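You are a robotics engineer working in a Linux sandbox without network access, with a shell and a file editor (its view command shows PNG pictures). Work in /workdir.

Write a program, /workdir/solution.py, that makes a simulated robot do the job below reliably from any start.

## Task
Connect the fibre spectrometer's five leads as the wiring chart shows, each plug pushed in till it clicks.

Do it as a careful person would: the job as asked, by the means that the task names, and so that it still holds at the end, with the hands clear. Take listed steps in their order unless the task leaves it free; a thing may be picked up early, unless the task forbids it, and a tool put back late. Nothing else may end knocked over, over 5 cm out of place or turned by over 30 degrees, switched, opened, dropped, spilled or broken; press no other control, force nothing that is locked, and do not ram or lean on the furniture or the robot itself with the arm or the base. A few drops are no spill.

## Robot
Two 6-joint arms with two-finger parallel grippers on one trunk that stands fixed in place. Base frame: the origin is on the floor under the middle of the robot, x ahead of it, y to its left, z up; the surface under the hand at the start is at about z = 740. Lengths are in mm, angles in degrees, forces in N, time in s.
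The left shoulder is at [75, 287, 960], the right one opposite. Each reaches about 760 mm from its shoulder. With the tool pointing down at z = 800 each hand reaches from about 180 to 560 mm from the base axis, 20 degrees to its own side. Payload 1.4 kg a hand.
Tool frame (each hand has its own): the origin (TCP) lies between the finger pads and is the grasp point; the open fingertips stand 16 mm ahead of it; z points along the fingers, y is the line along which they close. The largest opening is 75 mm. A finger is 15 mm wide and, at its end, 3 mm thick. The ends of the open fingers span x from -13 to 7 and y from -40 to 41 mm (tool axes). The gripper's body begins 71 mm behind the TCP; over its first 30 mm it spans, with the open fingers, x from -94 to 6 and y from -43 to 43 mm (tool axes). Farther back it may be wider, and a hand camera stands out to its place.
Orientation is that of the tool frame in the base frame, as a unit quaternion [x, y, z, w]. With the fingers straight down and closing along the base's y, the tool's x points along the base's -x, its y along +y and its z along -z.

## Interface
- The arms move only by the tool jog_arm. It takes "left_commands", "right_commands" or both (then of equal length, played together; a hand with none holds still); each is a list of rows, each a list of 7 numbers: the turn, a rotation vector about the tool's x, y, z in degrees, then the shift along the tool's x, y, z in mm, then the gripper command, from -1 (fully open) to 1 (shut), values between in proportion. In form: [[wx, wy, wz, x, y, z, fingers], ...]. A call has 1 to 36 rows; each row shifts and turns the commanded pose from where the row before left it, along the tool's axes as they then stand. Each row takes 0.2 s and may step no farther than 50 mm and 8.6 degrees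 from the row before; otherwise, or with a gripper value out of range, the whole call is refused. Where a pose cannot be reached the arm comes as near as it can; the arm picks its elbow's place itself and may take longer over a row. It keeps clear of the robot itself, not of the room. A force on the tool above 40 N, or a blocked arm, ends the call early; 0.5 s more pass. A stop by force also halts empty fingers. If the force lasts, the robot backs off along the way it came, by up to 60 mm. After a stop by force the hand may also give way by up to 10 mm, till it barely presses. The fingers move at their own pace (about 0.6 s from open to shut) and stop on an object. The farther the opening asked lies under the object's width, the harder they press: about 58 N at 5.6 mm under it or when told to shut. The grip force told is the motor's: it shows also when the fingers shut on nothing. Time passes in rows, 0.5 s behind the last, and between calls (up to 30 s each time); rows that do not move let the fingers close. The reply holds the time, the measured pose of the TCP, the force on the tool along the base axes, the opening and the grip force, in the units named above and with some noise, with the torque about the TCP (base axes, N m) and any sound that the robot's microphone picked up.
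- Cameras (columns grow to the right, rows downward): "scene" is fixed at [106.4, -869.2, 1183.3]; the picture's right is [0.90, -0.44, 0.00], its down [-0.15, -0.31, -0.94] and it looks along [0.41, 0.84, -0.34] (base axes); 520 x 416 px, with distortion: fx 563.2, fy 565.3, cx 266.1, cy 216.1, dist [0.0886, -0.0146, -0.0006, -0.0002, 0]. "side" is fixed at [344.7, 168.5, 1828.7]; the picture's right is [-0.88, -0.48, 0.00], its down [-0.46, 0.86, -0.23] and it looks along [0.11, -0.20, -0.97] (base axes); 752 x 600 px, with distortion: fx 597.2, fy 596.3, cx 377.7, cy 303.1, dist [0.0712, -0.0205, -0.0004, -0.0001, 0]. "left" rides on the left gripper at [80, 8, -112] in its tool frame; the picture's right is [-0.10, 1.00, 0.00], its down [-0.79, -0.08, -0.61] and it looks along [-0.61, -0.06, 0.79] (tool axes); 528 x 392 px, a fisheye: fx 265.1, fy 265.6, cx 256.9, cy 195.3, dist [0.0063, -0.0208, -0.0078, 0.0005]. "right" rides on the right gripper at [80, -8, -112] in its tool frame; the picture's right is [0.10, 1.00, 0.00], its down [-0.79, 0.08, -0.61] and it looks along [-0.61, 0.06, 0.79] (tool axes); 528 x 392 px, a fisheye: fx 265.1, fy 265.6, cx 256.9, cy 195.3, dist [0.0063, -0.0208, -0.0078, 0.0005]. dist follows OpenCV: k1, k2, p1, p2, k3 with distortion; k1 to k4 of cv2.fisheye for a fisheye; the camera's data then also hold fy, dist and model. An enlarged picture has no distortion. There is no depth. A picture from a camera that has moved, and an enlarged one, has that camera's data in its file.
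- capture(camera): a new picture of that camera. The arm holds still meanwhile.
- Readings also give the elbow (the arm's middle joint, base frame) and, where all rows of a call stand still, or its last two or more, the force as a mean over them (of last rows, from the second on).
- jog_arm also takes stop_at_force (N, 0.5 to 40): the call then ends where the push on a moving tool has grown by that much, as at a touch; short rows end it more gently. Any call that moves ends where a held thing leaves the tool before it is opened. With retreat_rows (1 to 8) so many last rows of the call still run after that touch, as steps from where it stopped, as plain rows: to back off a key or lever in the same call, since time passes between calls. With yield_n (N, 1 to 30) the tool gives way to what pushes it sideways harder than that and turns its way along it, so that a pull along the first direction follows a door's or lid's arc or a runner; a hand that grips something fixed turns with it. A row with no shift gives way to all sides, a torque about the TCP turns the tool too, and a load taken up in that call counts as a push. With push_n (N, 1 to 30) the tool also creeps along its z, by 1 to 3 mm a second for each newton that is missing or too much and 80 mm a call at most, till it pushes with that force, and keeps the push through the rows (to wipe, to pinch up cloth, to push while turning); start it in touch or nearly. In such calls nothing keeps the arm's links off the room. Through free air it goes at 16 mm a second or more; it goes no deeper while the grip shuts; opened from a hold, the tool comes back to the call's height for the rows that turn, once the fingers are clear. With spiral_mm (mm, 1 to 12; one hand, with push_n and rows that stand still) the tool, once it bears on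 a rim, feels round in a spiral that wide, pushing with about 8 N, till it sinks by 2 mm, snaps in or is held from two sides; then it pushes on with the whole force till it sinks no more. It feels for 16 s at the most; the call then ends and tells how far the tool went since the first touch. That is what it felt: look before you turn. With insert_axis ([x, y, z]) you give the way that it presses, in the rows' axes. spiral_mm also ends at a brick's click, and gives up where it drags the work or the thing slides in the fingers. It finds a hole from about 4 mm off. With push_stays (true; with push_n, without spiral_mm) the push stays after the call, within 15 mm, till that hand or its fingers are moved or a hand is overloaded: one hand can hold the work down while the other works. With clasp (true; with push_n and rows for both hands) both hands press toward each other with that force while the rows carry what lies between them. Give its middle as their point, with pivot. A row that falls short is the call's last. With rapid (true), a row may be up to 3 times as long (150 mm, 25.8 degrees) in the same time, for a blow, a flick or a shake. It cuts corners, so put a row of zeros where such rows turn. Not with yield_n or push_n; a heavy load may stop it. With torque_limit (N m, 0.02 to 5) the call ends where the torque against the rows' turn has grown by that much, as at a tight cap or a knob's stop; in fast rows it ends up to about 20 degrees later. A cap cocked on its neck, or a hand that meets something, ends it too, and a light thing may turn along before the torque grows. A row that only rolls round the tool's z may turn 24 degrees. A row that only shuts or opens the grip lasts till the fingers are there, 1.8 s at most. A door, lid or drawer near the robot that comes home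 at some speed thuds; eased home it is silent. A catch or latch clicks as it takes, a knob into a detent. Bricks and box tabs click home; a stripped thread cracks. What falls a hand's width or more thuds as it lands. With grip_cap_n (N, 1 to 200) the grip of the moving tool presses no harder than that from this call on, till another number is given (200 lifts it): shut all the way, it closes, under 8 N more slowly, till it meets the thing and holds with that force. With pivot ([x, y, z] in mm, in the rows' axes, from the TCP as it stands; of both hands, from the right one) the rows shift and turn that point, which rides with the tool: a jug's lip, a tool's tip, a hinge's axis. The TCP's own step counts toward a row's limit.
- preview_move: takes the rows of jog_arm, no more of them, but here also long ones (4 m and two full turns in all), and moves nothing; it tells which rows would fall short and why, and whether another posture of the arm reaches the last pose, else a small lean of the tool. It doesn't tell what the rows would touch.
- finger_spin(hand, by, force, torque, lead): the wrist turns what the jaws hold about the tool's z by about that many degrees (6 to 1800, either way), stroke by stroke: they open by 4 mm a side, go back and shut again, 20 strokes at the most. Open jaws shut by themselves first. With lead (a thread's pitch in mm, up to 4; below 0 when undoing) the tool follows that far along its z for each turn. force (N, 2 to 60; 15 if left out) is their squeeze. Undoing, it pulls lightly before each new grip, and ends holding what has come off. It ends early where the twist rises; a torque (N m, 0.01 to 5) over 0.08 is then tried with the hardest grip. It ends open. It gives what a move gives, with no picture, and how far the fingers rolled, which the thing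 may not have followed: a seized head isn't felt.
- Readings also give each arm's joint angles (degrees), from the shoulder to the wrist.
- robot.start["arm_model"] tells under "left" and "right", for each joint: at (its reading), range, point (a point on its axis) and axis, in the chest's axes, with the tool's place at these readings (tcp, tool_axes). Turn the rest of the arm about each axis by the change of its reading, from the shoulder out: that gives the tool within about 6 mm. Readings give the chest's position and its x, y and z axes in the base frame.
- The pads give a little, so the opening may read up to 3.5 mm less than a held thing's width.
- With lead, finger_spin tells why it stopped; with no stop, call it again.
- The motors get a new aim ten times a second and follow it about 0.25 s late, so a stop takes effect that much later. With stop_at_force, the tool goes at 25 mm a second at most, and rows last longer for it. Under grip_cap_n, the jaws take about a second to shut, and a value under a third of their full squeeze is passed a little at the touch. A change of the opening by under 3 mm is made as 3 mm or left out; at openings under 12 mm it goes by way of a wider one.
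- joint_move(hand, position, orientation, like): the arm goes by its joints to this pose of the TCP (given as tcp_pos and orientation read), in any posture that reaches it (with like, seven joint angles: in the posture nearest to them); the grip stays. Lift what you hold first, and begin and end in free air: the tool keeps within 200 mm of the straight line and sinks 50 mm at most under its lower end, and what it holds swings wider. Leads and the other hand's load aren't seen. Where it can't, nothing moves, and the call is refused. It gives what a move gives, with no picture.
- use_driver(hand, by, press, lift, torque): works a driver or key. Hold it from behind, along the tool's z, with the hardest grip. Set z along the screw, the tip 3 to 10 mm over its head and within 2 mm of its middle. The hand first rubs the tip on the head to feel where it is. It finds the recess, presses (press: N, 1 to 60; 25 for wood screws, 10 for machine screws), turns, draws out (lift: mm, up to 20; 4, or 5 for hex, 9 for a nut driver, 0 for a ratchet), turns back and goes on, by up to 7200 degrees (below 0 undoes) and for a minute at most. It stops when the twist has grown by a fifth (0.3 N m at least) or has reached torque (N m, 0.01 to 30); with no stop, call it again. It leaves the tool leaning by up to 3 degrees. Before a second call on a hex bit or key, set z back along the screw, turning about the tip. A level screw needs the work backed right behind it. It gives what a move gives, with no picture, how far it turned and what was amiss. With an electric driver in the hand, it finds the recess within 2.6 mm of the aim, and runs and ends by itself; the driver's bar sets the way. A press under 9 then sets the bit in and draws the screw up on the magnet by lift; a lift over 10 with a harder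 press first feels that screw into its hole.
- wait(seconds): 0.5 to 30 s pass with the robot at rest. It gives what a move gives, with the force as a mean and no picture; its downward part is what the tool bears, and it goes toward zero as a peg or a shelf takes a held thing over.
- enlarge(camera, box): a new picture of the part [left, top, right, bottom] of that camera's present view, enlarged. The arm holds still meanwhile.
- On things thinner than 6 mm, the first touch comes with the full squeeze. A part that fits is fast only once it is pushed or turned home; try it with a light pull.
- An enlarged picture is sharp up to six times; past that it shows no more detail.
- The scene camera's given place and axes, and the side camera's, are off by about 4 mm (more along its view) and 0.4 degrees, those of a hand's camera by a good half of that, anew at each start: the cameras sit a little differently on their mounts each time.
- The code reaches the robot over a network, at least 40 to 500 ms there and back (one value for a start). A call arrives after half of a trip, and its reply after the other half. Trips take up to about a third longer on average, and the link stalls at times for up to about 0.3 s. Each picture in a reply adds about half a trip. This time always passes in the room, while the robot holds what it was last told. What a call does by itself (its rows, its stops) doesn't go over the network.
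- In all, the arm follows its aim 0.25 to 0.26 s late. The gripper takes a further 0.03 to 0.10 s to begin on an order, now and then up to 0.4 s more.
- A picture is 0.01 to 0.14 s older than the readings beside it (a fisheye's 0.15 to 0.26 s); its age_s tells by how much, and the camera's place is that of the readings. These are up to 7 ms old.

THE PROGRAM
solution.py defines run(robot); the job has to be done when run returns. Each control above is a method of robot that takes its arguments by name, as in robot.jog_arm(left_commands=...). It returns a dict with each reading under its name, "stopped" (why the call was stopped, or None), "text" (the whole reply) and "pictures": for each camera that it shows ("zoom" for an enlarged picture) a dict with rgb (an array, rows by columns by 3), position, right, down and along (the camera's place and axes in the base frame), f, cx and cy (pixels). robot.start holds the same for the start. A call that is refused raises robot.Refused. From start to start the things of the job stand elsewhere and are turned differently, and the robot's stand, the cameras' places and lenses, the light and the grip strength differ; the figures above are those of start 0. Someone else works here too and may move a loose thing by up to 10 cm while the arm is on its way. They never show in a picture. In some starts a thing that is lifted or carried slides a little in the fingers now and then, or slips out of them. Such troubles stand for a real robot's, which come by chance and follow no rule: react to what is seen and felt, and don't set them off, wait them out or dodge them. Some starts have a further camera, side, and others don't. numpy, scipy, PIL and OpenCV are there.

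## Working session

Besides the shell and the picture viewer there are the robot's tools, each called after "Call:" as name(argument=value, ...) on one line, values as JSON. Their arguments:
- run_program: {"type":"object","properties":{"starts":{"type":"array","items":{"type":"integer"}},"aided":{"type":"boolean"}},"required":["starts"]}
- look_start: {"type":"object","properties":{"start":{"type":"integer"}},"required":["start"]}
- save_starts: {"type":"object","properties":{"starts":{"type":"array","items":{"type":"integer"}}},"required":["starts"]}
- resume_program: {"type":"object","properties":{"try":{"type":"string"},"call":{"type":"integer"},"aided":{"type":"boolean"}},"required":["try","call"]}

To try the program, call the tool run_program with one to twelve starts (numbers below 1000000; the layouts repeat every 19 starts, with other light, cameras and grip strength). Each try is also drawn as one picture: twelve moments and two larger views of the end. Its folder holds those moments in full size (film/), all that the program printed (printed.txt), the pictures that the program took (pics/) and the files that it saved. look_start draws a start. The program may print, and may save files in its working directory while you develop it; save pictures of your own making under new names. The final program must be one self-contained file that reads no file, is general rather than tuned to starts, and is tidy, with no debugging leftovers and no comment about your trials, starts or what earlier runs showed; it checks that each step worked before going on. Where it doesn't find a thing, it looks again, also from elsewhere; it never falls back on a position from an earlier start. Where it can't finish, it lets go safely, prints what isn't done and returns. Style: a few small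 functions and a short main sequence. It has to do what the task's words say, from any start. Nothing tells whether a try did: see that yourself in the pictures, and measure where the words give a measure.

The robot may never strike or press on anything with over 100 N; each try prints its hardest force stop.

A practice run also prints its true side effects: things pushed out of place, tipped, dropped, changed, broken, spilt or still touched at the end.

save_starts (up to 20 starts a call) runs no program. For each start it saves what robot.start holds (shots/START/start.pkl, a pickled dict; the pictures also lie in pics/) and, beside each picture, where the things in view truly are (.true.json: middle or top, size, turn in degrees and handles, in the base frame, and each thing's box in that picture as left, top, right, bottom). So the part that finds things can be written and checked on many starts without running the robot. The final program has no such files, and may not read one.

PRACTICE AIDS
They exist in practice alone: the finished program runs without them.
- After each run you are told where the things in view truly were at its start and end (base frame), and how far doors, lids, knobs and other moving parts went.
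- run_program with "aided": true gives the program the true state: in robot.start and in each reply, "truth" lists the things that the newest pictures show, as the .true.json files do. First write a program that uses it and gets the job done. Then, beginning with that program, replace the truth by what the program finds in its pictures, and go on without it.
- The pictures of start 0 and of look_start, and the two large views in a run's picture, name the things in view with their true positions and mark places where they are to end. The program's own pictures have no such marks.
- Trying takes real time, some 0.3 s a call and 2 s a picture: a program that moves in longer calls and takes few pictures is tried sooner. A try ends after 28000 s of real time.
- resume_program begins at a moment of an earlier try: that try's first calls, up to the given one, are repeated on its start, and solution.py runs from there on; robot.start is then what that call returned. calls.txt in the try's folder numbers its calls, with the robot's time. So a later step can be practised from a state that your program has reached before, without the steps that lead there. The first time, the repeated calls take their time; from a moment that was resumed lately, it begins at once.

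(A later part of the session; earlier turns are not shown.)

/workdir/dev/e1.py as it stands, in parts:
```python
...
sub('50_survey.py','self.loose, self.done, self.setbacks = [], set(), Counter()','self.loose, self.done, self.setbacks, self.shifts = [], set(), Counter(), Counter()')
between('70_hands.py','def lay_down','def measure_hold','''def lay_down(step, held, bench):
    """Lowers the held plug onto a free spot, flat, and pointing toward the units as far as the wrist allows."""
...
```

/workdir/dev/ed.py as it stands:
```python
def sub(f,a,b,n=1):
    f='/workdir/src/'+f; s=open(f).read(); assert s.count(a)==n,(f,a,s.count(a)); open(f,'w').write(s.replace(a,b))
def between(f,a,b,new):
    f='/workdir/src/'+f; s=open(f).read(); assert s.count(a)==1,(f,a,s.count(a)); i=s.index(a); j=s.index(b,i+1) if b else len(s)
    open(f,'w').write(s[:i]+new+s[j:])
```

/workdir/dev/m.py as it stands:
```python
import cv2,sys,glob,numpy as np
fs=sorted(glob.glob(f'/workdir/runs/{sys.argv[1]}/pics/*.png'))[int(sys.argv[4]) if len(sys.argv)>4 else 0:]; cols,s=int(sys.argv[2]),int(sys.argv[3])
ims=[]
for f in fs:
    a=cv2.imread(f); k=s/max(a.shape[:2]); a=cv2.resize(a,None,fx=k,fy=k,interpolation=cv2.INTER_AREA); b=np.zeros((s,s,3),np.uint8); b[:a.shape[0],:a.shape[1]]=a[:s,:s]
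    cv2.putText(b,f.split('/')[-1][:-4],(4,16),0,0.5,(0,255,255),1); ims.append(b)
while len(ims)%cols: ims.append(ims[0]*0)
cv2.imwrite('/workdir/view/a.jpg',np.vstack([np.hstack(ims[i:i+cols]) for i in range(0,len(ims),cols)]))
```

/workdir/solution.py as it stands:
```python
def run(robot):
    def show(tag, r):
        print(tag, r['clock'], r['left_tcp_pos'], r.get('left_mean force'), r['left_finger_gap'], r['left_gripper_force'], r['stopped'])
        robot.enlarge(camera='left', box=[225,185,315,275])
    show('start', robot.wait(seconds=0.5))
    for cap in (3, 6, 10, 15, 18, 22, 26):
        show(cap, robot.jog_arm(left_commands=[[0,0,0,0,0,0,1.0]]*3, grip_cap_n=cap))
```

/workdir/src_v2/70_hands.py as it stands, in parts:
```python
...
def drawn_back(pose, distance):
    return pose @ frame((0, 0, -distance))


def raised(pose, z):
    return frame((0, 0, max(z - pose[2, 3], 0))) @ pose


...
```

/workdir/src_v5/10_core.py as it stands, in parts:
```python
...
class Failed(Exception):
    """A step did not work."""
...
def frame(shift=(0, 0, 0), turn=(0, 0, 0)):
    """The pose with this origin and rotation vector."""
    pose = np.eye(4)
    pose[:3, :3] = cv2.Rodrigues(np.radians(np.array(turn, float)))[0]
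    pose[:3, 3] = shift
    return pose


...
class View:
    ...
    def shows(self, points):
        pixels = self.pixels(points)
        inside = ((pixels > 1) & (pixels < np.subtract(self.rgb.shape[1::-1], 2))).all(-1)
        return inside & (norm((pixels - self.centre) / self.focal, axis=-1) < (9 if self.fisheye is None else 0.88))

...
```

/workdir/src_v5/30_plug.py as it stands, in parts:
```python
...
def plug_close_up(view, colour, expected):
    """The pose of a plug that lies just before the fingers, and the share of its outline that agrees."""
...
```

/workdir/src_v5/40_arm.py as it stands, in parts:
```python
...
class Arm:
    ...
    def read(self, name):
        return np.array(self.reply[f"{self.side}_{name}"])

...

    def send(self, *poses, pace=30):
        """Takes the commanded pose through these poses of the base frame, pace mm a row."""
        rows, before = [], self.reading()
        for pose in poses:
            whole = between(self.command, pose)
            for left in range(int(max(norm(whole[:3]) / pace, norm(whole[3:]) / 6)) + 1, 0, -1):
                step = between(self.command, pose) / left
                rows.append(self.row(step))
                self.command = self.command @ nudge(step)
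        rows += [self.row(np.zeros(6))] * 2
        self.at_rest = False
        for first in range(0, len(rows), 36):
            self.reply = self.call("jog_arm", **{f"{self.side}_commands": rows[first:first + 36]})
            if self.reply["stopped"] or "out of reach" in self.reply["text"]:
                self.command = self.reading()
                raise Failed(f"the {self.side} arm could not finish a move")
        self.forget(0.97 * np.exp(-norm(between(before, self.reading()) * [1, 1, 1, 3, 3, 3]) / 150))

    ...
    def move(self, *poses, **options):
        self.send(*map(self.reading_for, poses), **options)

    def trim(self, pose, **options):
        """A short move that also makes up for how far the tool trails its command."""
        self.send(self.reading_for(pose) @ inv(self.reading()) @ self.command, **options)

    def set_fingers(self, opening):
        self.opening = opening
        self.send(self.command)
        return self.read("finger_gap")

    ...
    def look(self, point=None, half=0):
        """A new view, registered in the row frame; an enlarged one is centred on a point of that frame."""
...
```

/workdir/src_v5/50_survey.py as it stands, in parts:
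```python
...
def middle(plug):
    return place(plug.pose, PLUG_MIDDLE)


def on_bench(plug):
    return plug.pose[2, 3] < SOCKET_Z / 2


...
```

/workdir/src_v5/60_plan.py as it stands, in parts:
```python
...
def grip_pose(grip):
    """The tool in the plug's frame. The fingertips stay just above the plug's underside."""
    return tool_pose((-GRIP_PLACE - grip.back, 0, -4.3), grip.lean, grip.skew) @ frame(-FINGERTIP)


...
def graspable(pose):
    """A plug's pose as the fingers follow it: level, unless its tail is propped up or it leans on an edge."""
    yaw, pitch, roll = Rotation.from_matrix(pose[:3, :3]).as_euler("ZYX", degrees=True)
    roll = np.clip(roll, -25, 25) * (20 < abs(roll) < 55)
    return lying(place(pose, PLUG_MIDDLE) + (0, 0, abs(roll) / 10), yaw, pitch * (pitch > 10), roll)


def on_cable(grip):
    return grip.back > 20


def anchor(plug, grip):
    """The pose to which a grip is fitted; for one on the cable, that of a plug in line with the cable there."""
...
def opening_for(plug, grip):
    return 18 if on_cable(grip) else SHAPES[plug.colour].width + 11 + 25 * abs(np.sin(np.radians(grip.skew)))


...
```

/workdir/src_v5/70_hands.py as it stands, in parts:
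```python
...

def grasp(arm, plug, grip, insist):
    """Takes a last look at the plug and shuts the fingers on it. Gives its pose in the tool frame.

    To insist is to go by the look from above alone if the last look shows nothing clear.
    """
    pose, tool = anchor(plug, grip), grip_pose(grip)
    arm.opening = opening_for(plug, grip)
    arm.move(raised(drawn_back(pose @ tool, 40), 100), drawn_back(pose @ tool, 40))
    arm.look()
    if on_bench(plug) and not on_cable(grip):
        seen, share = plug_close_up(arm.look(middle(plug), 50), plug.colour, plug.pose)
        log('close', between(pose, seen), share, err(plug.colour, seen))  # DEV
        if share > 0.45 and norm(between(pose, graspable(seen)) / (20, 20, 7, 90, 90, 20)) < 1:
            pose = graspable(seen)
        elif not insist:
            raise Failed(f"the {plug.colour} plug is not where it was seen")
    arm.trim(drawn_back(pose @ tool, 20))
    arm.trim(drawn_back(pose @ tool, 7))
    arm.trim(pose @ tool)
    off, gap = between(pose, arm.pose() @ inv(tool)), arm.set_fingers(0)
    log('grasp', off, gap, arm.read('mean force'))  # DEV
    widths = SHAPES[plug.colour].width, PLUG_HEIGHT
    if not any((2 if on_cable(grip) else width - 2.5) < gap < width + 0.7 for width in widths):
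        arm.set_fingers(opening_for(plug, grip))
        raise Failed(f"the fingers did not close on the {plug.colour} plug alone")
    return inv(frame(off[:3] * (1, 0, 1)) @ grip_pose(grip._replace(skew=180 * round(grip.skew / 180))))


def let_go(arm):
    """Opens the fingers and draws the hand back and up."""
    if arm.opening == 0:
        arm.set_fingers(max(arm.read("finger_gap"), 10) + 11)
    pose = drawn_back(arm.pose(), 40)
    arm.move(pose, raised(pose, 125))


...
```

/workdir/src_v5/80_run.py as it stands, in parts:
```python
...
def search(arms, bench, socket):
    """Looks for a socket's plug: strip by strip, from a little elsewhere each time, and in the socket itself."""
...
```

View /workdir/view/a.jpg

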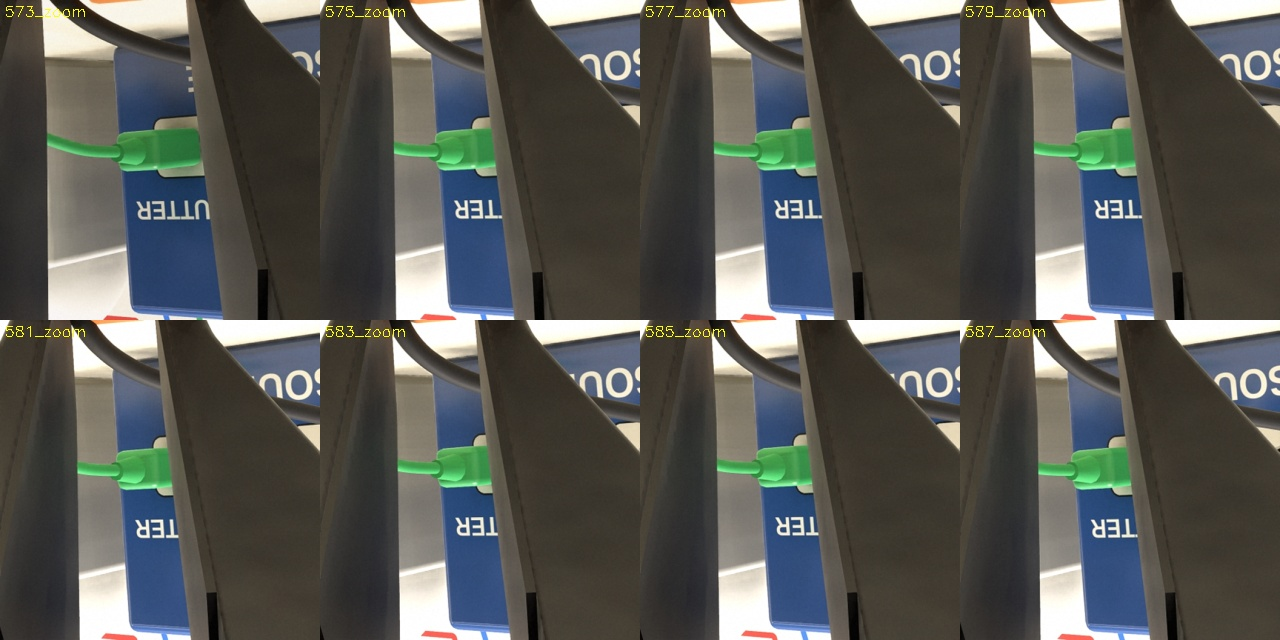

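```bash
cd /workdir && sed -i 's/225,185,315,275/213,115,301,203/; s/(3, 6, 10, 15, 18, 22, 26)/(6, 15, 22, 26, 30, 40, 200)/' solution.py && cat solution.py
```

```text
def run(robot):
    def show(tag, r):
        print(tag, r['clock'], r['left_tcp_pos'], r.get('left_mean force'), r['left_finger_gap'], r['left_gripper_force'], r['stopped'])
        robot.enlarge(camera='left', box=[213,115,301,203])
    show('start', robot.wait(seconds=0.5))
    for cap in (6, 15, 22, 26, 30, 40, 200):
        show(cap, robot.jog_arm(left_commands=[[0,0,0,0,0,0,1.0]]*3, grip_cap_n=cap))
```

Call:
resume_program(try="026_start79", call=523)

```text
start 79: the program ran to its end; ended at 611 s after 16 calls; force stops 0; side effects: fs orange lead a is still touched; fs black lead is still touched; picture: runs/029_start79/film.png
truly, at the start (base frame, mm): power lead middle [280.0, 371.0, 742.0]; black plug middle [375.0, 455.0, 746.0], turned -72.0 degrees; black plug middle [406.0, 364.0, 746.0], turned -73.0 degrees; fibre lead middle [257.0, 262.0, 741.0]; orange plug middle [387.0, 262.0, 746.0], turned -108.0 degrees; orange plug middle [350.0, 175.0, 746.0], turned -112.0 degrees; shutter lead middle [325.0, -3.0, 743.0]; green plug middle [412.0, 92.0, 746.0], turned -65.0 degrees; green plug middle [453.0, 5.0, 746.0], turned -65.0 degrees; fibre lead middle [324.0, -84.0, 743.0]; blue plug middle [453.0, -72.0, 747.0], turned -105.0 degrees; blue plug middle [425.0, -164.0, 746.0], turned -106.0 degrees; data lead middle [412.0, -231.0, 743.0]; red plug middle [537.0, -214.0, 746.0], turned -105.0 degrees; red plug middle [513.0, -307.0, 746.0], turned -105.0 degrees
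truly, at the end (base frame, mm): power lead middle [427.0, 328.0, 760.0]; black plug middle [541.0, 395.0, 780.0], turned -90.0 degrees; black plug middle [541.0, 290.0, 780.0], turned -89.0 degrees; fibre lead middle [268.0, 273.0, 742.0]; orange plug middle [401.0, 270.0, 747.0], turned -121.0 degrees; orange plug middle [350.0, 175.0, 746.0], turned -112.0 degrees; shutter lead middle [387.0, 108.0, 751.0]; green plug middle [542.0, 180.0, 780.0], turned -89.0 degrees; green plug middle [449.0, 60.0, 746.0], turned -63.0 degrees; fibre lead middle [328.0, -39.0, 743.0]; blue plug middle [425.0, -48.0, 747.0], turned -127.0 degrees; blue plug middle [425.0, -162.0, 746.0], turned -125.0 degrees; data lead middle [403.0, -252.0, 751.0]; red plug middle [495.0, -213.0, 746.0], turned -98.0 degrees; red plug middle [540.0, -285.0, 780.0], turned -90.0 degrees
start 596.1 [388.2, 274.5, 756.8] [-0.99, 0.46, 1.02] 23.8 0.1 None
6 602.2 [388.5, 274.5, 756.8] [-0.27, 0.13, -0.15] 15.0 7.4 None
15 603.6 [388.4, 274.3, 756.8] [0.06, 0.05, -0.5] 13.9 10.8 None
22 605.0 [387.7, 273.7, 756.9] [-0.13, -0.07, 0.11] 13.6 21.5 None
26 606.3 [389.0, 273.5, 758.1] [-0.27, -0.06, 0.33] 13.6 28.0 None
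30 607.7 [389.0, 273.5, 758.0] [-0.35, 0.0, 0.33] 13.6 28.1 None
40 609.0 [389.9, 274.1, 758.0] [-0.63, 0.29, 2.25] 13.3 33.0 None
200 610.4 [390.1, 274.6, 758.2] [-0.47, 0.13, 1.52] 12.6 56.9 None
```

```bash
cd /workdir && sed -i 's/a=cv2.imread(f); k/a=cv2.imread(f)[::-1,::-1].copy(); k/' dev/m.py && python3 dev/m.py 029_start79 4 320
```

```text
(no output)
```

View /workdir/view/a.jpg

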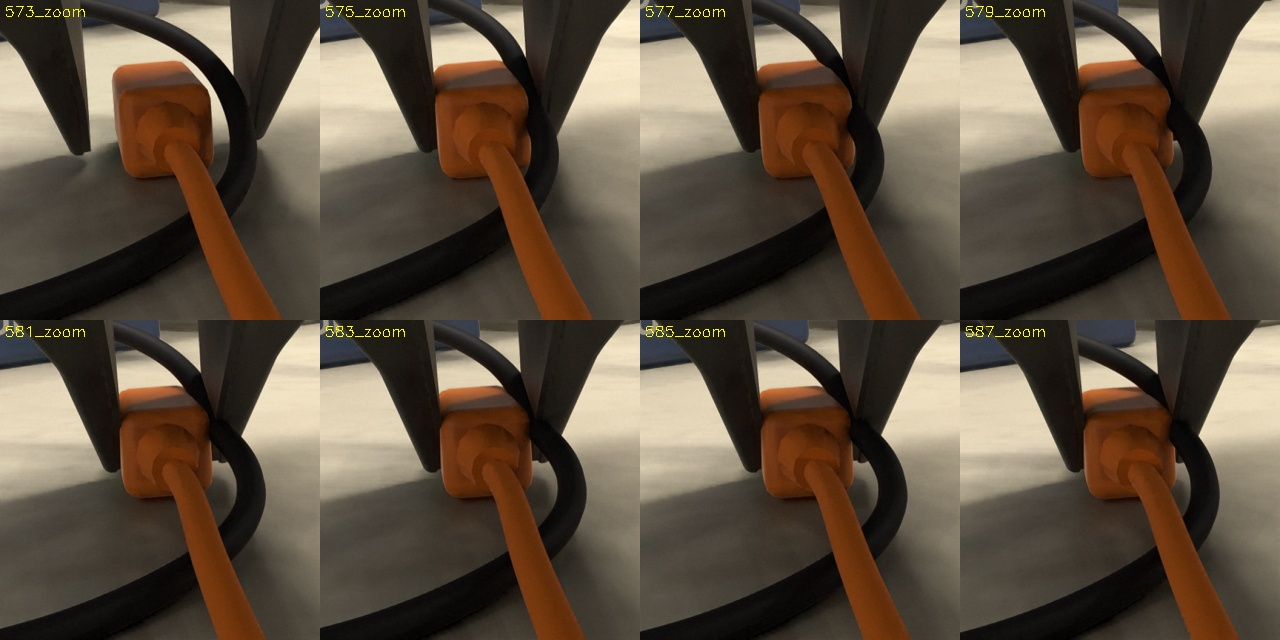

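```bash
cd /workdir && cat > solution.py <<'E'
def run(robot):
    def show(tag, r):
        print(tag, r['clock'], r['left_tcp_pos'], r.get('left_mean force'), r['left_finger_gap'], r['left_gripper_force'], r['stopped'])
        robot.enlarge(camera='left', box=[213,115,301,203])
    def go(tag, z, opening, cap=6):
        g = 1 - 2*opening/75
        show(tag, robot.jog_arm(left_commands=[[0,0,0,0,0,z,g]]+[[0,0,0,0,0,0,g]]*2, grip_cap_n=cap))
    go('soft', 0, 0)
    go('open', 0, 24)
    go('back', -20, 24)
    go('narrow', 0, 16)
    go('down', 12, 16)
    go('down', 8, 16)
    go('soft', 0, 0)
    go('hard', 0, 0, 200)
E
grep -n -B8 -A3 "could not finish" runs/026_start90/log.txt | cut -c1-240
```

```text
195-[579 864s] seen green [-118.   -193.82] [-104.04 -191.07    6.25   -2.62   -0.92   11.25] 0.99 
196-[580 864s] seen blue [ -96.   -207.82] [ -81.18 -207.96    4.78    0.29    2.96   -1.14] 1.0 
197-[582 864s] plan 0 1.39 0.88
198-[588 881s] seen green [-116.   -193.68] [-104.29 -191.01    6.74   -2.32   -1.31   11.22] 0.99 
199-[589 881s] seen blue [ -96.   -207.68] [ -81.26 -207.85    5.08    0.16    2.15   -1.21] 0.98 
200-[594 881s] plan 0 1.4 0.89
201-[594 881s] STEP left blue [ -95.25 -207.56    5.61] -1.2 Grip(lean=30, back=60, skew=0) None
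202-[601 899s] grasp [ 0.29  0.5   0.39  0.21 -0.06  0.1 ] 2.3 [-0.17  0.06  0.59]
203:[604 904s] FAILED the left arm could not finish a move
204-[609 908s] seen black [-122.   -205.24] [-120.89 -202.78    6.49    0.78   -1.94  168.94] 0.0 
205-[610 908s] seen green [-138.   -197.24] [-126.33 -193.48    6.67   -0.07    0.51   17.18] 0.9 
206-[611 908s] seen blue [-118.   -217.24] [-103.09 -219.65    5.77    2.79    2.83  -10.58] 1.0 
```

Call:
resume_program(try="026_start79", call=523)

```text
start 79: the program ran to its end; ended at 611 s after 16 calls; force stops 0; side effects: fs orange lead a is still touched; fs black lead is still touched; picture: runs/030_start79/film.png
truly, at the start (base frame, mm): power lead middle [280.0, 371.0, 742.0]; black plug middle [375.0, 455.0, 746.0], turned -72.0 degrees; black plug middle [406.0, 364.0, 746.0], turned -73.0 degrees; fibre lead middle [257.0, 262.0, 741.0]; orange plug middle [387.0, 262.0, 746.0], turned -108.0 degrees; orange plug middle [350.0, 175.0, 746.0], turned -112.0 degrees; shutter lead middle [325.0, -3.0, 743.0]; green plug middle [412.0, 92.0, 746.0], turned -65.0 degrees; green plug middle [453.0, 5.0, 746.0], turned -65.0 degrees; fibre lead middle [324.0, -84.0, 743.0]; blue plug middle [453.0, -72.0, 747.0], turned -105.0 degrees; blue plug middle [425.0, -164.0, 746.0], turned -106.0 degrees; data lead middle [412.0, -231.0, 743.0]; red plug middle [537.0, -214.0, 746.0], turned -105.0 degrees; red plug middle [513.0, -307.0, 746.0], turned -105.0 degrees
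truly, at the end (base frame, mm): power lead middle [430.0, 323.0, 756.0]; black plug middle [541.0, 395.0, 780.0], turned -90.0 degrees; black plug middle [541.0, 290.0, 780.0], turned -90.0 degrees; fibre lead middle [266.0, 272.0, 741.0]; orange plug middle [399.0, 270.0, 747.0], turned -123.0 degrees; orange plug middle [350.0, 175.0, 746.0], turned -112.0 degrees; shutter lead middle [387.0, 108.0, 751.0]; green plug middle [542.0, 180.0, 780.0], turned -89.0 degrees; green plug middle [449.0, 60.0, 746.0], turned -63.0 degrees; fibre lead middle [328.0, -39.0, 743.0]; blue plug middle [425.0, -48.0, 747.0], turned -127.0 degrees; blue plug middle [425.0, -162.0, 746.0], turned -125.0 degrees; data lead middle [403.0, -252.0, 751.0]; red plug middle [495.0, -213.0, 746.0], turned -98.0 degrees; red plug middle [540.0, -285.0, 780.0], turned -90.0 degrees
soft 601.0 [388.5, 274.6, 756.8] [-0.19, 0.05, -0.27] 14.6 9.7 None
open 602.5 [388.5, 274.7, 756.7] [0.31, 0.29, -0.15] 23.8 0.1 None
back 603.9 [376.8, 282.8, 770.7] [0.86, -0.62, -0.91] 23.8 0.0 None
narrow 605.5 [376.8, 282.4, 770.6] [-0.03, -0.09, -0.05] 15.0 0.1 None
down 606.8 [383.5, 278.6, 762.7] [-0.53, 0.37, 1.17] 15.0 0.0 None
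down 608.2 [389.7, 274.6, 758.5] [-2.28, 1.06, 4.49] 15.0 0.2 None
soft 609.7 [390.0, 274.4, 758.8] [-1.99, 0.54, 3.32] 12.6 9.4 None
hard 611.1 [389.7, 274.1, 759.2] [-0.72, 1.26, 2.64] 12.2 56.7 None
```

```bash
cd /workdir && python3 dev/m.py 030_start79 4 320
```

```text
(no output)
```

View /workdir/view/a.jpg

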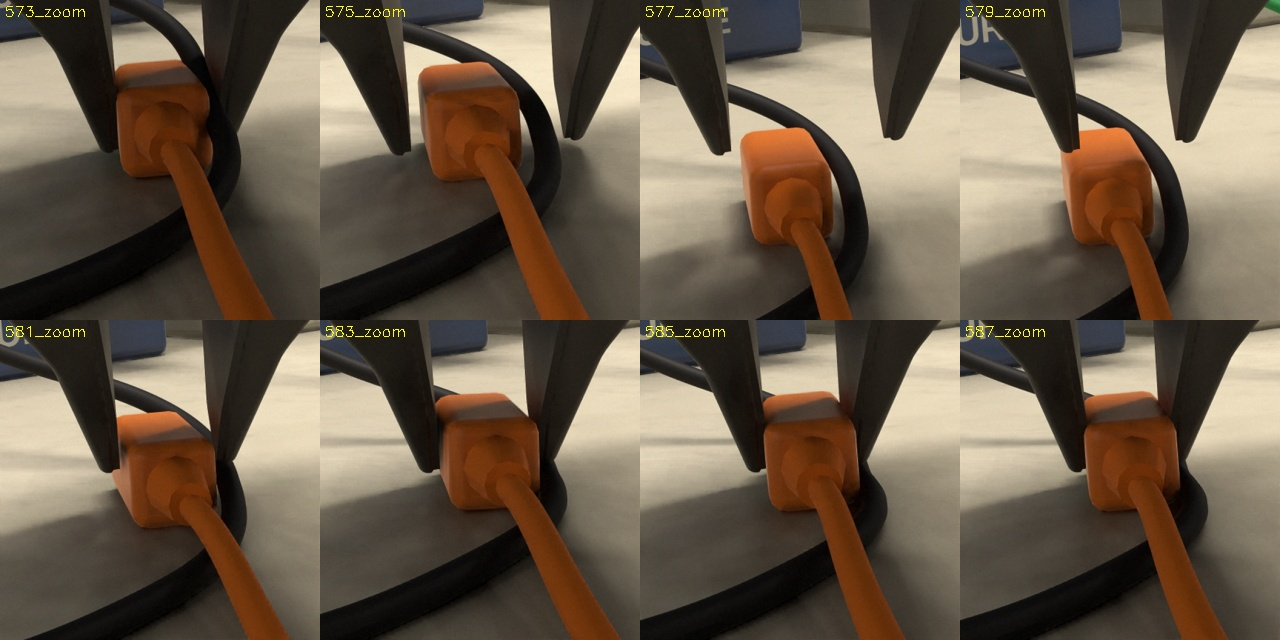

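```bash
cd /workdir && cat > solution.py <<'E'
def run(robot):
    def show(tag, r, pic=True):
        print(tag, r['clock'], r['left_tcp_pos'], r.get('left_mean force'), r['left_finger_gap'], r['left_gripper_force'], r['stopped'])
        if pic: robot.enlarge(camera='left', box=[213,115,301,203])
    def go(tag, z, opening, cap=6, n=2, pic=True):
        g = 1 - 2*opening/75
        show(tag, robot.jog_arm(left_commands=[[0,0,0,0,0,z,g]]+[[0,0,0,0,0,0,g]]*n, grip_cap_n=cap), pic)
    show('start', robot.wait(seconds=0.5))
    go('soft', 0, 0, n=0)
    go('soft', 0, 0)
    go('hard', 0, 0, 200)
    for cap in (6, 7.5, 8, 10):
        go('open', 0, 38, 200, pic=False)
        go(cap, 0, 0, cap, pic=False)
    go('open', 0, 24, 200, pic=False)
E
```

```text
(no output)
```

Call:
resume_program(try="023_start44", call=347)

```text
start 44: the program ran to its end; ended at 390 s after 17 calls; force stops 0; side effects: none; picture: runs/031_start44/film.png
truly, at the start (base frame, mm): power lead middle [229.0, 479.0, 742.0]; black plug middle [356.0, 492.0, 746.0], turned -106.0 degrees; black plug middle [329.0, 400.0, 746.0], turned -106.0 degrees; fibre lead middle [257.0, 263.0, 743.0]; orange plug middle [379.0, 305.0, 746.0], turned -93.0 degrees; orange plug middle [374.0, 209.0, 746.0], turned -93.0 degrees; shutter lead middle [306.0, 62.0, 743.0]; green plug middle [405.0, 146.0, 746.0], turned -72.0 degrees; green plug middle [435.0, 54.0, 746.0], turned -72.0 degrees; fibre lead middle [329.0, -106.0, 743.0]; blue plug middle [425.0, -19.0, 746.0], turned -69.0 degrees; blue plug middle [459.0, -108.0, 746.0], turned -69.0 degrees; data lead middle [373.0, -348.0, 743.0]; red plug middle [452.0, -249.0, 746.0], turned -61.0 degrees; red plug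 middle [499.0, -333.0, 746.0], turned -61.0 degrees
truly, at the end (base frame, mm): power lead middle [229.0, 479.0, 742.0]; black plug middle [356.0, 492.0, 746.0], turned -106.0 degrees; black plug middle [329.0, 400.0, 746.0], turned -106.0 degrees; fibre lead middle [335.0, 175.0, 751.0]; orange plug middle [386.0, 303.0, 746.0], turned -57.0 degrees; orange plug middle [493.0, 135.0, 780.0], turned -90.0 degrees; shutter lead middle [388.0, 109.0, 757.0]; green plug middle [492.0, 230.0, 780.0], turned -89.0 degrees; green plug middle [492.0, -15.0, 780.0], turned -90.0 degrees; fibre lead middle [311.0, -113.0, 743.0]; blue plug middle [387.0, -49.0, 746.0], turned -88.0 degrees; blue plug middle [459.0, -108.0, 746.0], turned -69.0 degrees; data lead middle [373.0, -348.0, 743.0]; red plug middle [452.0, -249.0, 746.0], turned -61.0 degrees; red plug middle [499.0, -333.0, 746.0], turned -61.0 degrees
start 365.4 [368.1, 296.6, 770.7] [-1.28, -1.52, 2.03] 23.6 0.0 None
soft 367.3 [368.2, 295.7, 770.6] [-0.01, -0.28, 0.08] 12.7 5.3 None
soft 368.8 [368.2, 295.8, 770.6] [0.11, -0.16, 0.12] 12.7 5.1 None
hard 370.3 [368.2, 295.8, 770.6] [0.02, 0.12, 0.05] 12.1 49.0 None
open 372.0 [368.9, 295.7, 771.1] [-0.27, 0.06, 0.15] 38.1 0.1 None
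6 375.0 [368.2, 296.1, 770.7] [-0.24, -0.09, 0.08] 12.7 7.1 None
open 376.5 [368.4, 296.1, 770.9] [-0.07, 0.04, 0.11] 37.8 0.0 None
7.5 379.6 [368.4, 296.1, 770.7] [-0.25, -0.05, 0.59] 12.7 7.1 None
open 381.0 [368.4, 296.1, 770.7] [-0.04, -0.23, 0.05] 37.8 0.0 None
8 384.1 [368.5, 296.1, 770.7] [-0.06, -0.2, 0.14] 12.7 10.9 None
open 385.5 [368.1, 295.8, 770.9] [0.47, 0.0, -0.54] 37.5 0.1 None
10 388.4 [368.1, 296.0, 770.7] [-0.04, -0.18, 0.11] 12.7 11.8 None
open 389.8 [368.2, 296.0, 770.8] [0.12, -0.09, -0.05] 23.6 0.1 None
```

```bash
cd /workdir/dev && cat ed.py && python3 - <<'E'
from ed import *
sub('40_arm.py','''    def send(self, *poses, pace=30):''','''    def send(self, *poses, pace=30, **options):''')
sub('40_arm.py','''rows[first:first + 36]})''','''rows[first:first + 36]}, **options)''')
sub('40_arm.py','''    def set_fingers(self, opening):
        self.opening = opening
        self.send(self.command)''','''    def set_fingers(self, opening, softly=False):
        self.opening = opening
        self.send(self.command, grip_cap_n=6 if softly else 200)''')
between('70_hands.py','''def grasp(arm, plug, grip, insist):''','''def let_go(arm):''','''def last_look(arm, plug, pose, insist):
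    """The pose of the plug before the fingers. To insist is to go by the look from above if nothing clear shows."""
    seen, share = plug_close_up(arm.look(middle(plug), 50), plug.colour, plug.pose)
    log('close', between(pose, seen), share, err(plug.colour, seen))  # DEV
    if share > 0.45 and norm(between(pose, graspable(seen)) / (20, 20, 7, 90, 90, 20)) < 1:
        return graspable(seen)
    if insist:
        return pose
    raise Failed(f"the {plug.colour} plug is not where it was seen")


def grasp(arm, plug, grip, insist):
    """Shuts the fingers on the plug, and gives its pose in the tool frame.

    They shut softly first, to feel that no cable is caught; if one is, they come in again with less room to spare.
    """
    pose, tool, width = anchor(plug, grip), grip_pose(grip), SHAPES[plug.colour].width
    arm.opening = wide = opening_for(plug, grip)
    arm.move(raised(drawn_back(pose @ tool, 40), 100), drawn_back(pose @ tool, 40))
    arm.look()
    if on_bench(plug) and not on_cable(grip):
        pose = last_look(arm, plug, pose, insist)
    for opening in (wide, 10 if on_cable(grip) else width + 3):
        arm.trim(drawn_back(pose @ tool, 20))
        if opening != wide:
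            arm.set_fingers(opening)
        arm.trim(drawn_back(pose @ tool, 7))
        arm.trim(pose @ tool)
        off, gap = between(pose, arm.pose() @ inv(tool)), arm.set_fingers(0, softly=True)
        log('grasp', off, gap, arm.read('mean force'), '' if opening == wide else 'NARROW')  # DEV
        if any(-2.5 < gap - size < 0.5 for size in ([CABLE] if on_cable(grip) else [width, PLUG_HEIGHT])):
            arm.set_fingers(0, softly=on_cable(grip))
            return inv(frame(off[:3] * (1, 0, 1)) @ grip_pose(grip._replace(skew=180 * round(grip.skew / 180))))
        arm.set_fingers(wide)
    raise Failed(f"the fingers did not close on the {plug.colour} lead alone")


''')
E
grep -n "def let_go" -B4 ../src/70_hands.py; grep -h "grasp" ../runs/02[236]*/log.txt | awk '{print}' | python3 -c "
import sys,re,collections
print(sorted(collections.Counter(round(float(re.search(r'\] ([\d.]+) \[',l).group(1))) for l in sys.stdin).items()))"; cat odd.py; python3 odd.py 026 2>&1 | cut -c1-170 | head -150
```

```text
def sub(f,a,b,n=1):
    f='/workdir/src/'+f; s=open(f).read(); assert s.count(a)==n,(f,a,s.count(a)); open(f,'w').write(s.replace(a,b))
def between(f,a,b,new):
    f='/workdir/src/'+f; s=open(f).read(); assert s.count(a)==1,(f,a,s.count(a)); i=s.index(a); j=s.index(b,i+1) if b else len(s)
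    open(f,'w').write(s[:i]+new+s[j:])
50-        arm.set_fingers(wide)
51-    raise Failed(f"the fingers did not close on the {plug.colour} lead alone")
52-
53-
54:def let_go(arm):
[(2, 1), (6, 1), (12, 255), (13, 1), (16, 139), (20, 1)]
import sys,subprocess,re
for l in subprocess.run(['python3','/workdir/dev/brief.py',*sys.argv[1:]],capture_output=True,text=True).stdout.splitlines():
    l=re.sub(r'( k-?\d\.\d/\d\.\d){10} \[\d+ real.*','',l); l=re.sub(r' \[\d+ wider.*?\]\]','',l)
    if not re.fullmatch(r'\d+ \w \w+ \S+ \S+ \w+ c\([^)]*\)( h\([^)]*\) !snap F\S+ k\S+)?',l): print(l[:260])
```

```bash
cd /workdir && head -12 dev/brief.py; python3 dev/odd.py $(ls runs | grep ^026) 2>&1 | cut -c1-170 | head -150
```

```text
import sys,re
for d in sys.argv[1:]:
    L=open(f'/workdir/runs/{d}/log.txt').read().splitlines(); out=[]; cur=''; F=None; pl=''
    def nums(s): return [float(x) for x in re.findall(r'-?\d+\.?\d*',s)]
    for l in L:
        m=re.match(r'\[(\d+) (\d+)s\] (\S+) ?(.*)',l)
        if not m: cur+=' |'+l; continue
        n,t,k,r=m.groups(); r=re.sub(' +',' ',r)
        if k=='STEP':
            out.append(cur); w=r.split(); v=nums(r); s=re.search("name='(.*?)'",r)
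            cur=f"{n} {w[0][0]} {w[1]} ({v[0]:.0f},{v[1]:.0f},{v[3]:.0f}) G{v[4]:.0f},{v[5]:.0f},{v[6]:.0f} {s.group(1).split()[-1] if s else 'SHIFT'}"+pl
        elif k=='close': v=nums(r); cur+=f" c({v[0]:.0f},{v[1]:.0f},{v[5]:.0f} {v[6]:.1f})"
026_start76
130 r blue (-103,-284,23) G30,0,0 SHIFT c(1,1,-0 0.9) [141 lay [-140. -324.68 6.5 ] 0 0]
162 r red (-47,-421,-7) G30,0,0 SHIFT c(0,0,-0 1.0) [171 lay [ -60. -435.36 6.5 ] 0 0]
291 l green (-57,-120,11) G46,0,0 SHUTTER c(0,-0,-0 1.0) h(0,0.5,-1 0.8) F27@1.2(-32,6) k0.1/1.0
344 l green (-14,-55,0) G60,-3,0 SHUTTER F30@-0.4(-34,6) k0.1/1.0
445 l black (-31,16,10) G46,0,0 SHIFT c(3,-1,-1 0.9) [454 lay [-60. 75.3 6.5] 0 0]
473 l black (-56,77,30) G30,0,0 SHIFT c(3,-1,-0 0.9) [482 lay [-60. 86.15 6.5 ] 0 0]
499 l black (-57,86,35) G30,0,0 SHIFT c(4,-1,1 0.8) [508 lay [-60. 90.38 6.5 ] 0 0]
527 l black (-57,91,32) G46,0,0 SHIFT c(1,-0,1 0.9) [536 lay [-60. 93.17 6.5 ] 0 0]
609 r blue (-64,-376,12) G46,0,0 FIBRE P0.3 c(2,0,-0 1.0) h(-1,-0.2,1 0.7) !snap F18@1.3(-23,4) k0.2/1.0
717 l black (-56,94,30) G30,0,-20 SHIFT c(1,-1,-0 0.8) [726 lay [-60. 94.52 6.5 ] 0 0]
749 l orange (-156,-62,1) G46,0,0 IN P0.4 c(2,-0,-0 0.8) h(0,-0.1,-1 0.7) !snap F18@2.7(-21,3) k0.4/1.0
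799 l orange (-154,40,42) G46,0,0 LIGHT P1.0 c(1,0,0 0.9) h(2,-0.7,-1 0.7) !snap F18@2.4(-26,7) k0.3/1.0
845 l black (-51,94,32) G46,0,-10 POWER c(-3,0,-3 0.7) h(-1,-0.2,4 0.4) h(-1,-0.1,2 0.4) h(-1,-0.1,2 0.4) [860 lay [-60. 94.52 6.5 ] 0 0] [864 FAILED the black plug has s
026_start77
130 r blue (-80,-300,12) G30,0,0 SHIFT c(1,0,0 1.0) [139 lay [-100. -332.45 6.5 ] 0 0]
160 r blue (-98,-331,-3) G30,0,0 SHIFT P1.3 c(2,-1,-0 1.0) [169 lay [-100. -348.02 6.5 ] 0 0]
190 r blue (-96,-348,-5) G30,0,0 SHIFT P1.2 c(1,-1,-0 1.0) [199 lay [-100. -336.26 6.5 ] 0 0]
226 r green (-184,-303,-20) G30,0,0 SHIFT P1.0 c(4,-0,0 0.8) [235 lay [ -80. -261.33 6.5 ] 0 0]
509 r red (-44,-488,-16) G46,0,0 DATA c(1,-0,0 1.0) h(2,1.0,-21 0.4) h(2,1.9,-24 0.4) F18@-6.7(-22,4) h(-1,4.7,-9 0.4) h(-0,1.8,-3 0.6) F15@-8.9(-21,3) h(-0,2.5,-7 0.5) [
717 r blue (-58,-393,7) G46,4,0 FIBRE P0.9 c(2,0,0 0.8) h(2,-1.2,3 0.6) F6@-12.4(-9,3) h(-0,0.0,-0 0.6) F12@-12.6(-18,5) h(0,-0.0,-0 0.5) F0@-12.4(-4,1) h(0,-0.1,0 0.6) F
828 r blue (-22,-355,-0) G46,4,0 FIBRE h(2,-1.0,-4 0.7) !snap F21@0.2(-28,8) k1.3/1.0
880 r green (-84,-250,-24) G46,0,0 SYNC c(3,-1,0 0.7) h(1,0.8,1 0.6) F6@-10.3(-10,3) h(-0,-1.6,4 0.5) !snap F24@2.3(-30,8) k-0.6/0.8
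951 r blue (-23,-303,38) G46,0,-35 SHIFT P1.4 c(-2,-1,-4 0.8) [961 FAILED the fingers did not close on the blue plug alone]
971 r blue (-54,-337,-53) G40,0,0 OUT P1.9 c(3,1,-1 0.8) h(1,5.5,-9 0.5) F24@-2.0(-28,6) k-1.9/0.9
1021 l blue (-16,-204,0) G60,-3,0 OUT !snap F12@0.1(-19,6) k-0.2/0.9 k1.5/0.7 k1.3/0.9 k-0.1/1.0 k-0.2/0.9 k-0.4/0.8 k-0.3/0.8 k-0.5/1.0 k-0.1/1.0 k-3.2/0.5 k-3.2/0.4 k-3
1095 r red (-17,-409,-4) G46,4,0 DATA !pop h(2,0.1,-3 0.6) !snap F21@1.0(-24,3) k-0.1/1.0
026_start78
130 r blue (-72,-330,16) G30,0,0 SHIFT P0.4 c(0,0,-0 0.9) [141 lay [-140. -382.75 6.5 ] 0 0]
165 l orange (-34,91,1) G46,0,0 SHIFT c(1,0,-0 1.0) [174 lay [-60. 45.65 6.5 ] 0 0]
193 r green (-69,-196,-0) G30,0,0 SHIFT c(1,0,-0 1.0) [202 lay [-120. -147.67 6.5 ] 0 0]
224 r blue (-138,-385,4) G30,0,0 SHIFT c(1,-0,-0 0.9) [233 lay [-100. -289.85 6.5 ] 0 0]
256 r blue (-100,-290,12) G30,0,0 SHIFT c(2,0,-0 0.9) [267 lay [-140. -382.68 6.5 ] 0 0]
296 r red (-195,-429,-23) G46,0,0 DATA P0.3 c(1,1,-0 1.0) h(-0,-0.0,-1 0.7) !snap F21@1.6(-30,8) k0.3/1.0
350 r red (-159,-344,35) G30,0,0 SHIFT P0.6 c(2,0,-0 1.0) [361 lay [-140. -416.95 6.5 ] 0 0]
674 l orange (-32,-5,1) G46,0,0 IN c(0,0,-0 1.0) h(-2,0.2,-1 0.8) F15@-12.9(-23,9) h(-0,0.0,-0 0.7) !snap F18@-0.3(-22,5) k-0.2/1.0
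796 l black (-121,109,8) G46,0,0 POWER c(1,0,0 1.0) h(0,0.8,-1 0.7) F21@-0.5(-19,1) k-2.4/0.9
843 l black (-16,55,-0) G60,-3,0 POWER !snap F18@0.3(-25,9) k0.1/0.9
026_start79
132 r red (-16,-449,-15) G46,0,0 SHIFT c(0,-0,0 1.0) [141 lay [ -60. -449.27 6.5 ] 0 0]
160 r blue (-104,-306,-15) G30,0,0 SHIFT c(2,-0,-0 0.9) [169 lay [-120. -335.42 6.5 ] 0 0]
355 r green (-101,-230,29) G30,0,0 SHIFT c(3,1,-1 1.0) [364 lay [ -60. -264.76 6.5 ] 0 0]
380 r green (-61,-268,-7) G30,0,0 SHIFT c(2,0,-0 1.0) [389 lay [-120. -163.58 6.5 ] 0 0]
407 r blue (-142,-269,-46) G30,0,0 SHIFT c(2,-1,1 0.9) [418 lay [-140. -276.77 6.5 ] 0 0]
434 r blue (-132,-278,-38) G30,0,0 SHIFT c(1,-1,0 0.9) [445 lay [-140. -281.43 6.5 ] 0 0]
516 l orange (-161,38,-33) G46,0,0 LIGHT P0.8 c(2,0,0 1.0) !None stopped in row 1 (left hand): the force on the tool pas [526 FAILED the left arm could not finish a move]
689 r green (-39,-176,18) G46,8,0 SYNC P1.4 c(4,-0,1 1.0) h(1,1.6,2 0.4) h(1,1.6,2 0.4) h(1,1.6,2 0.4) [704 lay [ -60. -157.82 6.5 ] 0 0] [708 FAILED the green plug has s
724 r green (-41,-165,39) G46,8,-10 SYNC P0.6 c(2,-1,0 1.0) h(2,1.4,-2 0.6) !snap F15@1.0(-20,4) k0.1/1.0
802 l orange (-207,-59,-22) G34,0,0 IN c(1,0,-1 1.0) h(1,-0.4,-1 0.6) F21@-0.0(-31,2) k-1.6/1.0
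850 l orange (-16,-150,0) G46,4,0 IN h(1,0.5,-0 0.6) !snap F24@0.2(-27,3) k0.0/1.0
918 l orange (-152,47,19) G46,4,0 LIGHT P1.0 c(2,0,-0 0.9) h(0,1.1,4 0.4) h(0,1.1,4 0.3) h(0,1.1,4 0.3) [937 lay [-140. 3.27 6.5 ] 0 0] [941 FAILED the orange plug has sl
026_start81
140 r blue (-33,-312,-1) G30,0,0 SHIFT c(1,-0,-0 1.0) [149 lay [ -60. -358.46 6.5 ] 0 0]
171 l black (-146,89,38) G30,0,0 SHIFT P1.1 c(2,-0,-0 0.9) [182 lay [-140. 52.02 6.5 ] 0 0]
205 r blue (-35,-408,-1) G30,0,0 SHIFT P0.5 c(1,0,-0 1.0) [214 lay [ -80. -481.66 6.5 ] 0 0]
233 l green (-72,-114,13) G46,0,0 SHUTTER c(1,-0,0 1.0) h(0,0.3,-1 0.7) F24@0.9(-28,7) k0.1/1.0
284 l green (-14,-55,-0) G60,-3,0 SHUTTER F21@-0.0(-32,10) k-0.2/1.0
375 l orange (-66,95,33) G30,0,0 SHIFT P0.4 c(0,0,0 1.0) [384 lay [-60. 7.27 6.5 ] 0 0]
651 r blue (-81,-478,-30) G30,0,0 SHIFT P0.5 c(1,-1,0 1.0) [660 lay [ -80. -376.43 6.5 ] 0 0]
026_start82
140 l orange (-133,-76,-3) G30,0,0 SHIFT c(2,-0,-0 0.8) [155 lay [-120. -33.07 6.5 ] 0 0]
171 l blue (-82,-304,20) G30,0,0 SHIFT c(1,-0,0 1.0) [186 lay [-120. -334.4 6.5] 0 0]
419 l black (-175,115,-16) G46,0,0 POWER c(1,0,-0 0.9) h(2,0.3,-1 0.6) F21@1.2(-16,-4) k-1.7/0.8
467 l black (-16,55,0) G60,-3,0 POWER !snap F6@-1.0(-15,7) k-1.1/0.8
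504 l black (-146,206,27) G46,0,-10 OUT c(-7,1,-2 0.9) h(-1,-0.6,2 0.4) h(-0,-0.6,2 0.4) F15@-12.1(-22,9) h(-0,0.2,-0 0.4) h(-0,0.2,-0 0.4) h(-0,0.2,-0 0.4) [555 lay [-14
786 l black (-127,203,23) G40,0,0 OUT c(2,0,0 1.0) h(1,0.1,-1 0.6) F21@-0.1(-19,-1) k-2.1/0.7
834 l black (-16,160,0) G46,4,0 OUT h(2,0.1,-2 0.6) !snap F21@2.4(-25,6) k1.7/0.8
026_start85
134 r blue (-80,-377,9) G30,0,0 SHIFT c(1,-0,-0 1.0) [143 lay [-120. -386. 6.5] 0 0]
169 r blue (-120,-387,9) G30,0,0 SHIFT c(1,-0,0 0.9) [180 lay [-140. -371.17 6.5 ] 0 0]
203 r blue (-95,-282,9) G30,0,0 SHIFT c(2,1,0 0.9) [212 lay [-100. -183.71 6.5 ] 0 0]
230 l orange (-71,-53,14) G30,0,0 SHIFT c(-1,0,-0 1.0) [239 lay [-120. -21.48 6.5 ] 0 0]
260 r red (-167,-416,4) G46,0,0 DATA c(2,0,-0 1.0) h(-2,0.2,0 0.7) F12@-8.1(-14,5) h(0,-0.1,-0 0.7) F24@-1.8(-15,-8) k-2.6/1.0
333 r red (-17,-520,0) G60,-3,0 DATA !snap F12@0.3(-20,7) k0.3/1.0
367 r blue (-132,-373,-5) G30,0,0 SHIFT P0.4 c(2,-0,-0 1.0) [378 lay [-140. -284.07 6.5 ] 0 0]
406 r red (-197,-274,71) G30,0,0 SHIFT P1.0 c(2,-0,-0 1.0) [415 lay [-120. -362.16 6.5 ] 0 0]
026_start86
130 l black (-39,116,36) G30,0,0 SHIFT c(4,-1,1 0.8) [139 lay [-60. 125.66 6.5 ] 0 0]
159 l black (-59,129,16) G30,0,0 SHIFT P1.2 c(2,0,0 1.0) [168 lay [-60. 132.06 6.5 ] 0 0]
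190 l black (-61,133,21) G30,0,0 SHIFT c(3,-0,-0 1.0) [199 lay [-60. 134.1 6.5] 0 0]
221 l orange (-113,86,18) G30,0,0 SHIFT P1.0 c(-0,0,0 0.9) [230 lay [-60. 42.85 6.5 ] 0 0]
249 r blue (-38,-267,-35) G30,0,0 SHIFT c(2,0,-1 0.9) [258 lay [ -60. -236.22 6.5 ] 0 0]
026_start88
122 l orange (-96,-78,-16) G30,0,0 SHIFT c(1,-0,-0 1.0) [133 lay [-140. -34.08 6.5 ] 0 0]
439 l blue (-77,-328,-24) G46,0,0 OUT P0.3 c(2,-0,0 1.0) h(-2,0.5,-0 0.7) !snap F21@0.7(-30,8) k-0.1/1.0
026_start90
131 r blue (-61,-242,7) G30,0,0 SHIFT c(2,1,-0 1.0) [140 lay [ -60. -283.33 6.5 ] 0 0]
155 r green (-87,-201,24) G30,0,0 SHIFT P1.1 c(2,1,-0 1.0) [170 lay [-140. -169.99 6.5 ] 0 0]
192 l orange (-40,-82,-5) G46,0,0 SHIFT c(0,-0,0 1.0) [208 lay [-120. -36.09 6.5 ] 0 0]
432 r blue (-83,-264,-33) G30,0,0 SHIFT c(2,-0,0 0.9) [441 lay [ -60. -234.3 6.5] 0 0]
458 r blue (-58,-233,-11) G30,0,0 SHIFT c(2,-0,0 0.9) [467 lay [ -60. -238.86 6.5 ] 0 0]
483 r blue (-61,-238,-14) G46,0,0 SHIFT c(2,-0,-0 1.0) [492 lay [ -60. -241.29 6.5 ] 0 0]
508 r green (-59,-187,19) G30,0,0 SHIFT P1.2 c(2,1,-0 1.0) [517 lay [ -60. -183.29 6.5 ] 0 0]
535 r blue (-65,-227,-22) G30,0,-20 SHIFT P0.3 c(0,-1,0 1.0) [544 lay [ -60. -216.01 6.5 ] 0 0]
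563 r green (-54,-189,5) G30,30,0 SHIFT P1.4
594 l blue (-95,-208,-1) G30,60,0 SHIFT P0.9 [604 FAILED the left arm could not finish a move]
634 l green (-139,-198,17) G10,8,-35 SHIFT P2.0 c(-0,0,-1 1.0) [650 lay [-120. -168.49 6.5 ] 0 0]
811 l blue (-88,-180,-6) G30,0,-35 SHIFT P1.0 c(-0,-1,-0 0.7) [822 lay [ -80. -212.34 6.5 ] 0 0]
867 l blue (-79,-211,-17) G46,4,0 OUT P0.4 c(1,-0,0 1.0) h(-1,0.6,4 0.7) !snap F18@-0.1(-25,5) k-0.1/1.0
914 l green (-50,-135,60) G46,0,-10 SYNC P1.2 c(-1,0,-0 1.0) h(2,0.3,-0 0.8) !snap F15@0.8(-21,3) k0.1/1.0
964 l orange (-120,-36,4) G46,0,0 IN P0.4 c(0,-1,0 1.0) h(-1,1.2,0 0.7) !snap F24@0.1(-32,8) k-0.5/1.0
026_start91
157 r blue (-28,-240,2) G46,0,0 SHIFT c(2,1,1 0.8) [171 lay [ -60. -262.62 6.5 ] 0 0]
191 r blue (-60,-264,-10) G30,0,0 SHIFT c(2,-0,0 0.9) [204 lay [ -60. -274.73 6.5 ] 0 0]
226 r blue (-61,-275,-7) G30,0,0 SHIFT c(2,-0,-0 0.9) [240 lay [ -60. -279.86 6.5 ] 0 0]
262 r green (-73,-191,32) G30,0,0 SHIFT P1.1 c(4,1,0 0.9) [277 lay [ -60. -205.01 6.5 ] 0 0]
303 r blue (-58,-278,-14) G46,0,0 SHIFT c(4,0,1 0.8) [316 lay [ -60. -281.34 6.5 ] 0 0]
337 r green (-64,-211,23) G30,0,0 SHIFT P1.1 c(3,1,-0 0.9) [351 lay [ -60. -235.26 6.5 ] 0 0]
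371 r red (-62,-460,-17) G46,0,0 DATA c(1,-0,0 1.0) h(-0,0.1,-0 0.7) F24@-4.8(-13,-12) h(-0,-0.1,0 0.7) !snap F18@0.4(-22,4) k0.1/1.0
760 l green (-111,-99,25) G34,4,10 SHUTTER c(2,1,-0 0.9) h(-1,4.2,-8 0.5) [780 lay [-60. -97.21 6.5 ] 0 0] [784 FAILED the green plug sits askew in the fingers] k-
810 r green (-57,-236,7) G46,0,0 SHIFT P1.1 c(1,1,0 0.8) [827 lay [ -60. -167.57 6.5 ] 0 0]
858 r blue (-57,-277,-28) G30,0,-20 SHIFT c(1,-1,0 1.0) [872 lay [ -60. -240.82 6.5 ] 0 0]
917 r blue (-59,-242,-5) G46,0,-20 SHIFT c(-1,-0,-0 1.0) [932 lay [ -60. -243.43 6.5 ] 0 0]
966 r green (-67,-182,28) G30,0,-20 SHIFT P1.1 c(1,0,0 1.0) [980 lay [ -60. -180.5 6.5] 0 0]
1074 r green (-59,-184,14) G46,0,-10 SYNC P1.1 c(3,-1,-2 0.7) h(-2,0.2,-0 0.7) !snap F15@1.9(-22,7) k0.1/0.9
1249 r green (-57,-93,29) G46,0,-10 SHUTTER P0.4 c(1,-1,-3 0.7) h(-0,0.5,-1 0.7) !snap F15@2.1(-23,7) k-0.1/1.0
026_start94
135 l green (-116,-135,-22) G30,0,0 SHIFT P1.1 c(2,-1,1 1.0) [144 lay [ -80. -135.04 6.5 ] 0 0]
164 l green (-82,-136,-6) G30,0,0 SHIFT P0.7 c(2,0,-0 1.0) [173 lay [ -80. -135.72 6.5 ] 0 0]
193 l green (-81,-137,-4) G30,0,0 SHIFT P0.7 c(1,0,0 1.0) [202 lay [ -80. -135.81 6.5 ] 0 0]
222 l green (-81,-138,-8) G46,0,0 SHIFT P0.8 c(0,-0,-0 1.0) [231 lay [ -80. -136.54 6.5 ] 0 0]
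585 r blue (-69,-190,1) G30,0,0 SHIFT c(3,1,-0 1.0) [594 lay [ -60. -257.25 6.5 ] 0 0]
622 r green (-153,-225,-21) G40,0,0 SYNC c(1,0,-0 1.0) h(0,1.2,-4 0.6) F21@-3.3(-23,1) k-4.7/1.0
670 r green (-19,-300,-0) G60,-3,0 SYNC !snap F18@-0.2(-27,9) k-0.1/1.0
757 l green (-79,-138,20) G40,0,0 SHUTTER c(2,-1,-0 1.0) h(1,1.4,-4 0.6) F21@-3.3(-21,3) k-4.0/1.0
805 l green (-18,-55,-1) G60,-3,0 SHUTTER !snap F15@0.2(-24,8) k0.2/1.0
842 l orange (-189,-85,-41) G46,0,0 IN P0.4 c(1,0,-0 1.0) h(0,-0.1,-1 0.7) !snap F15@2.8(-23,5) k0.0/1.0
```

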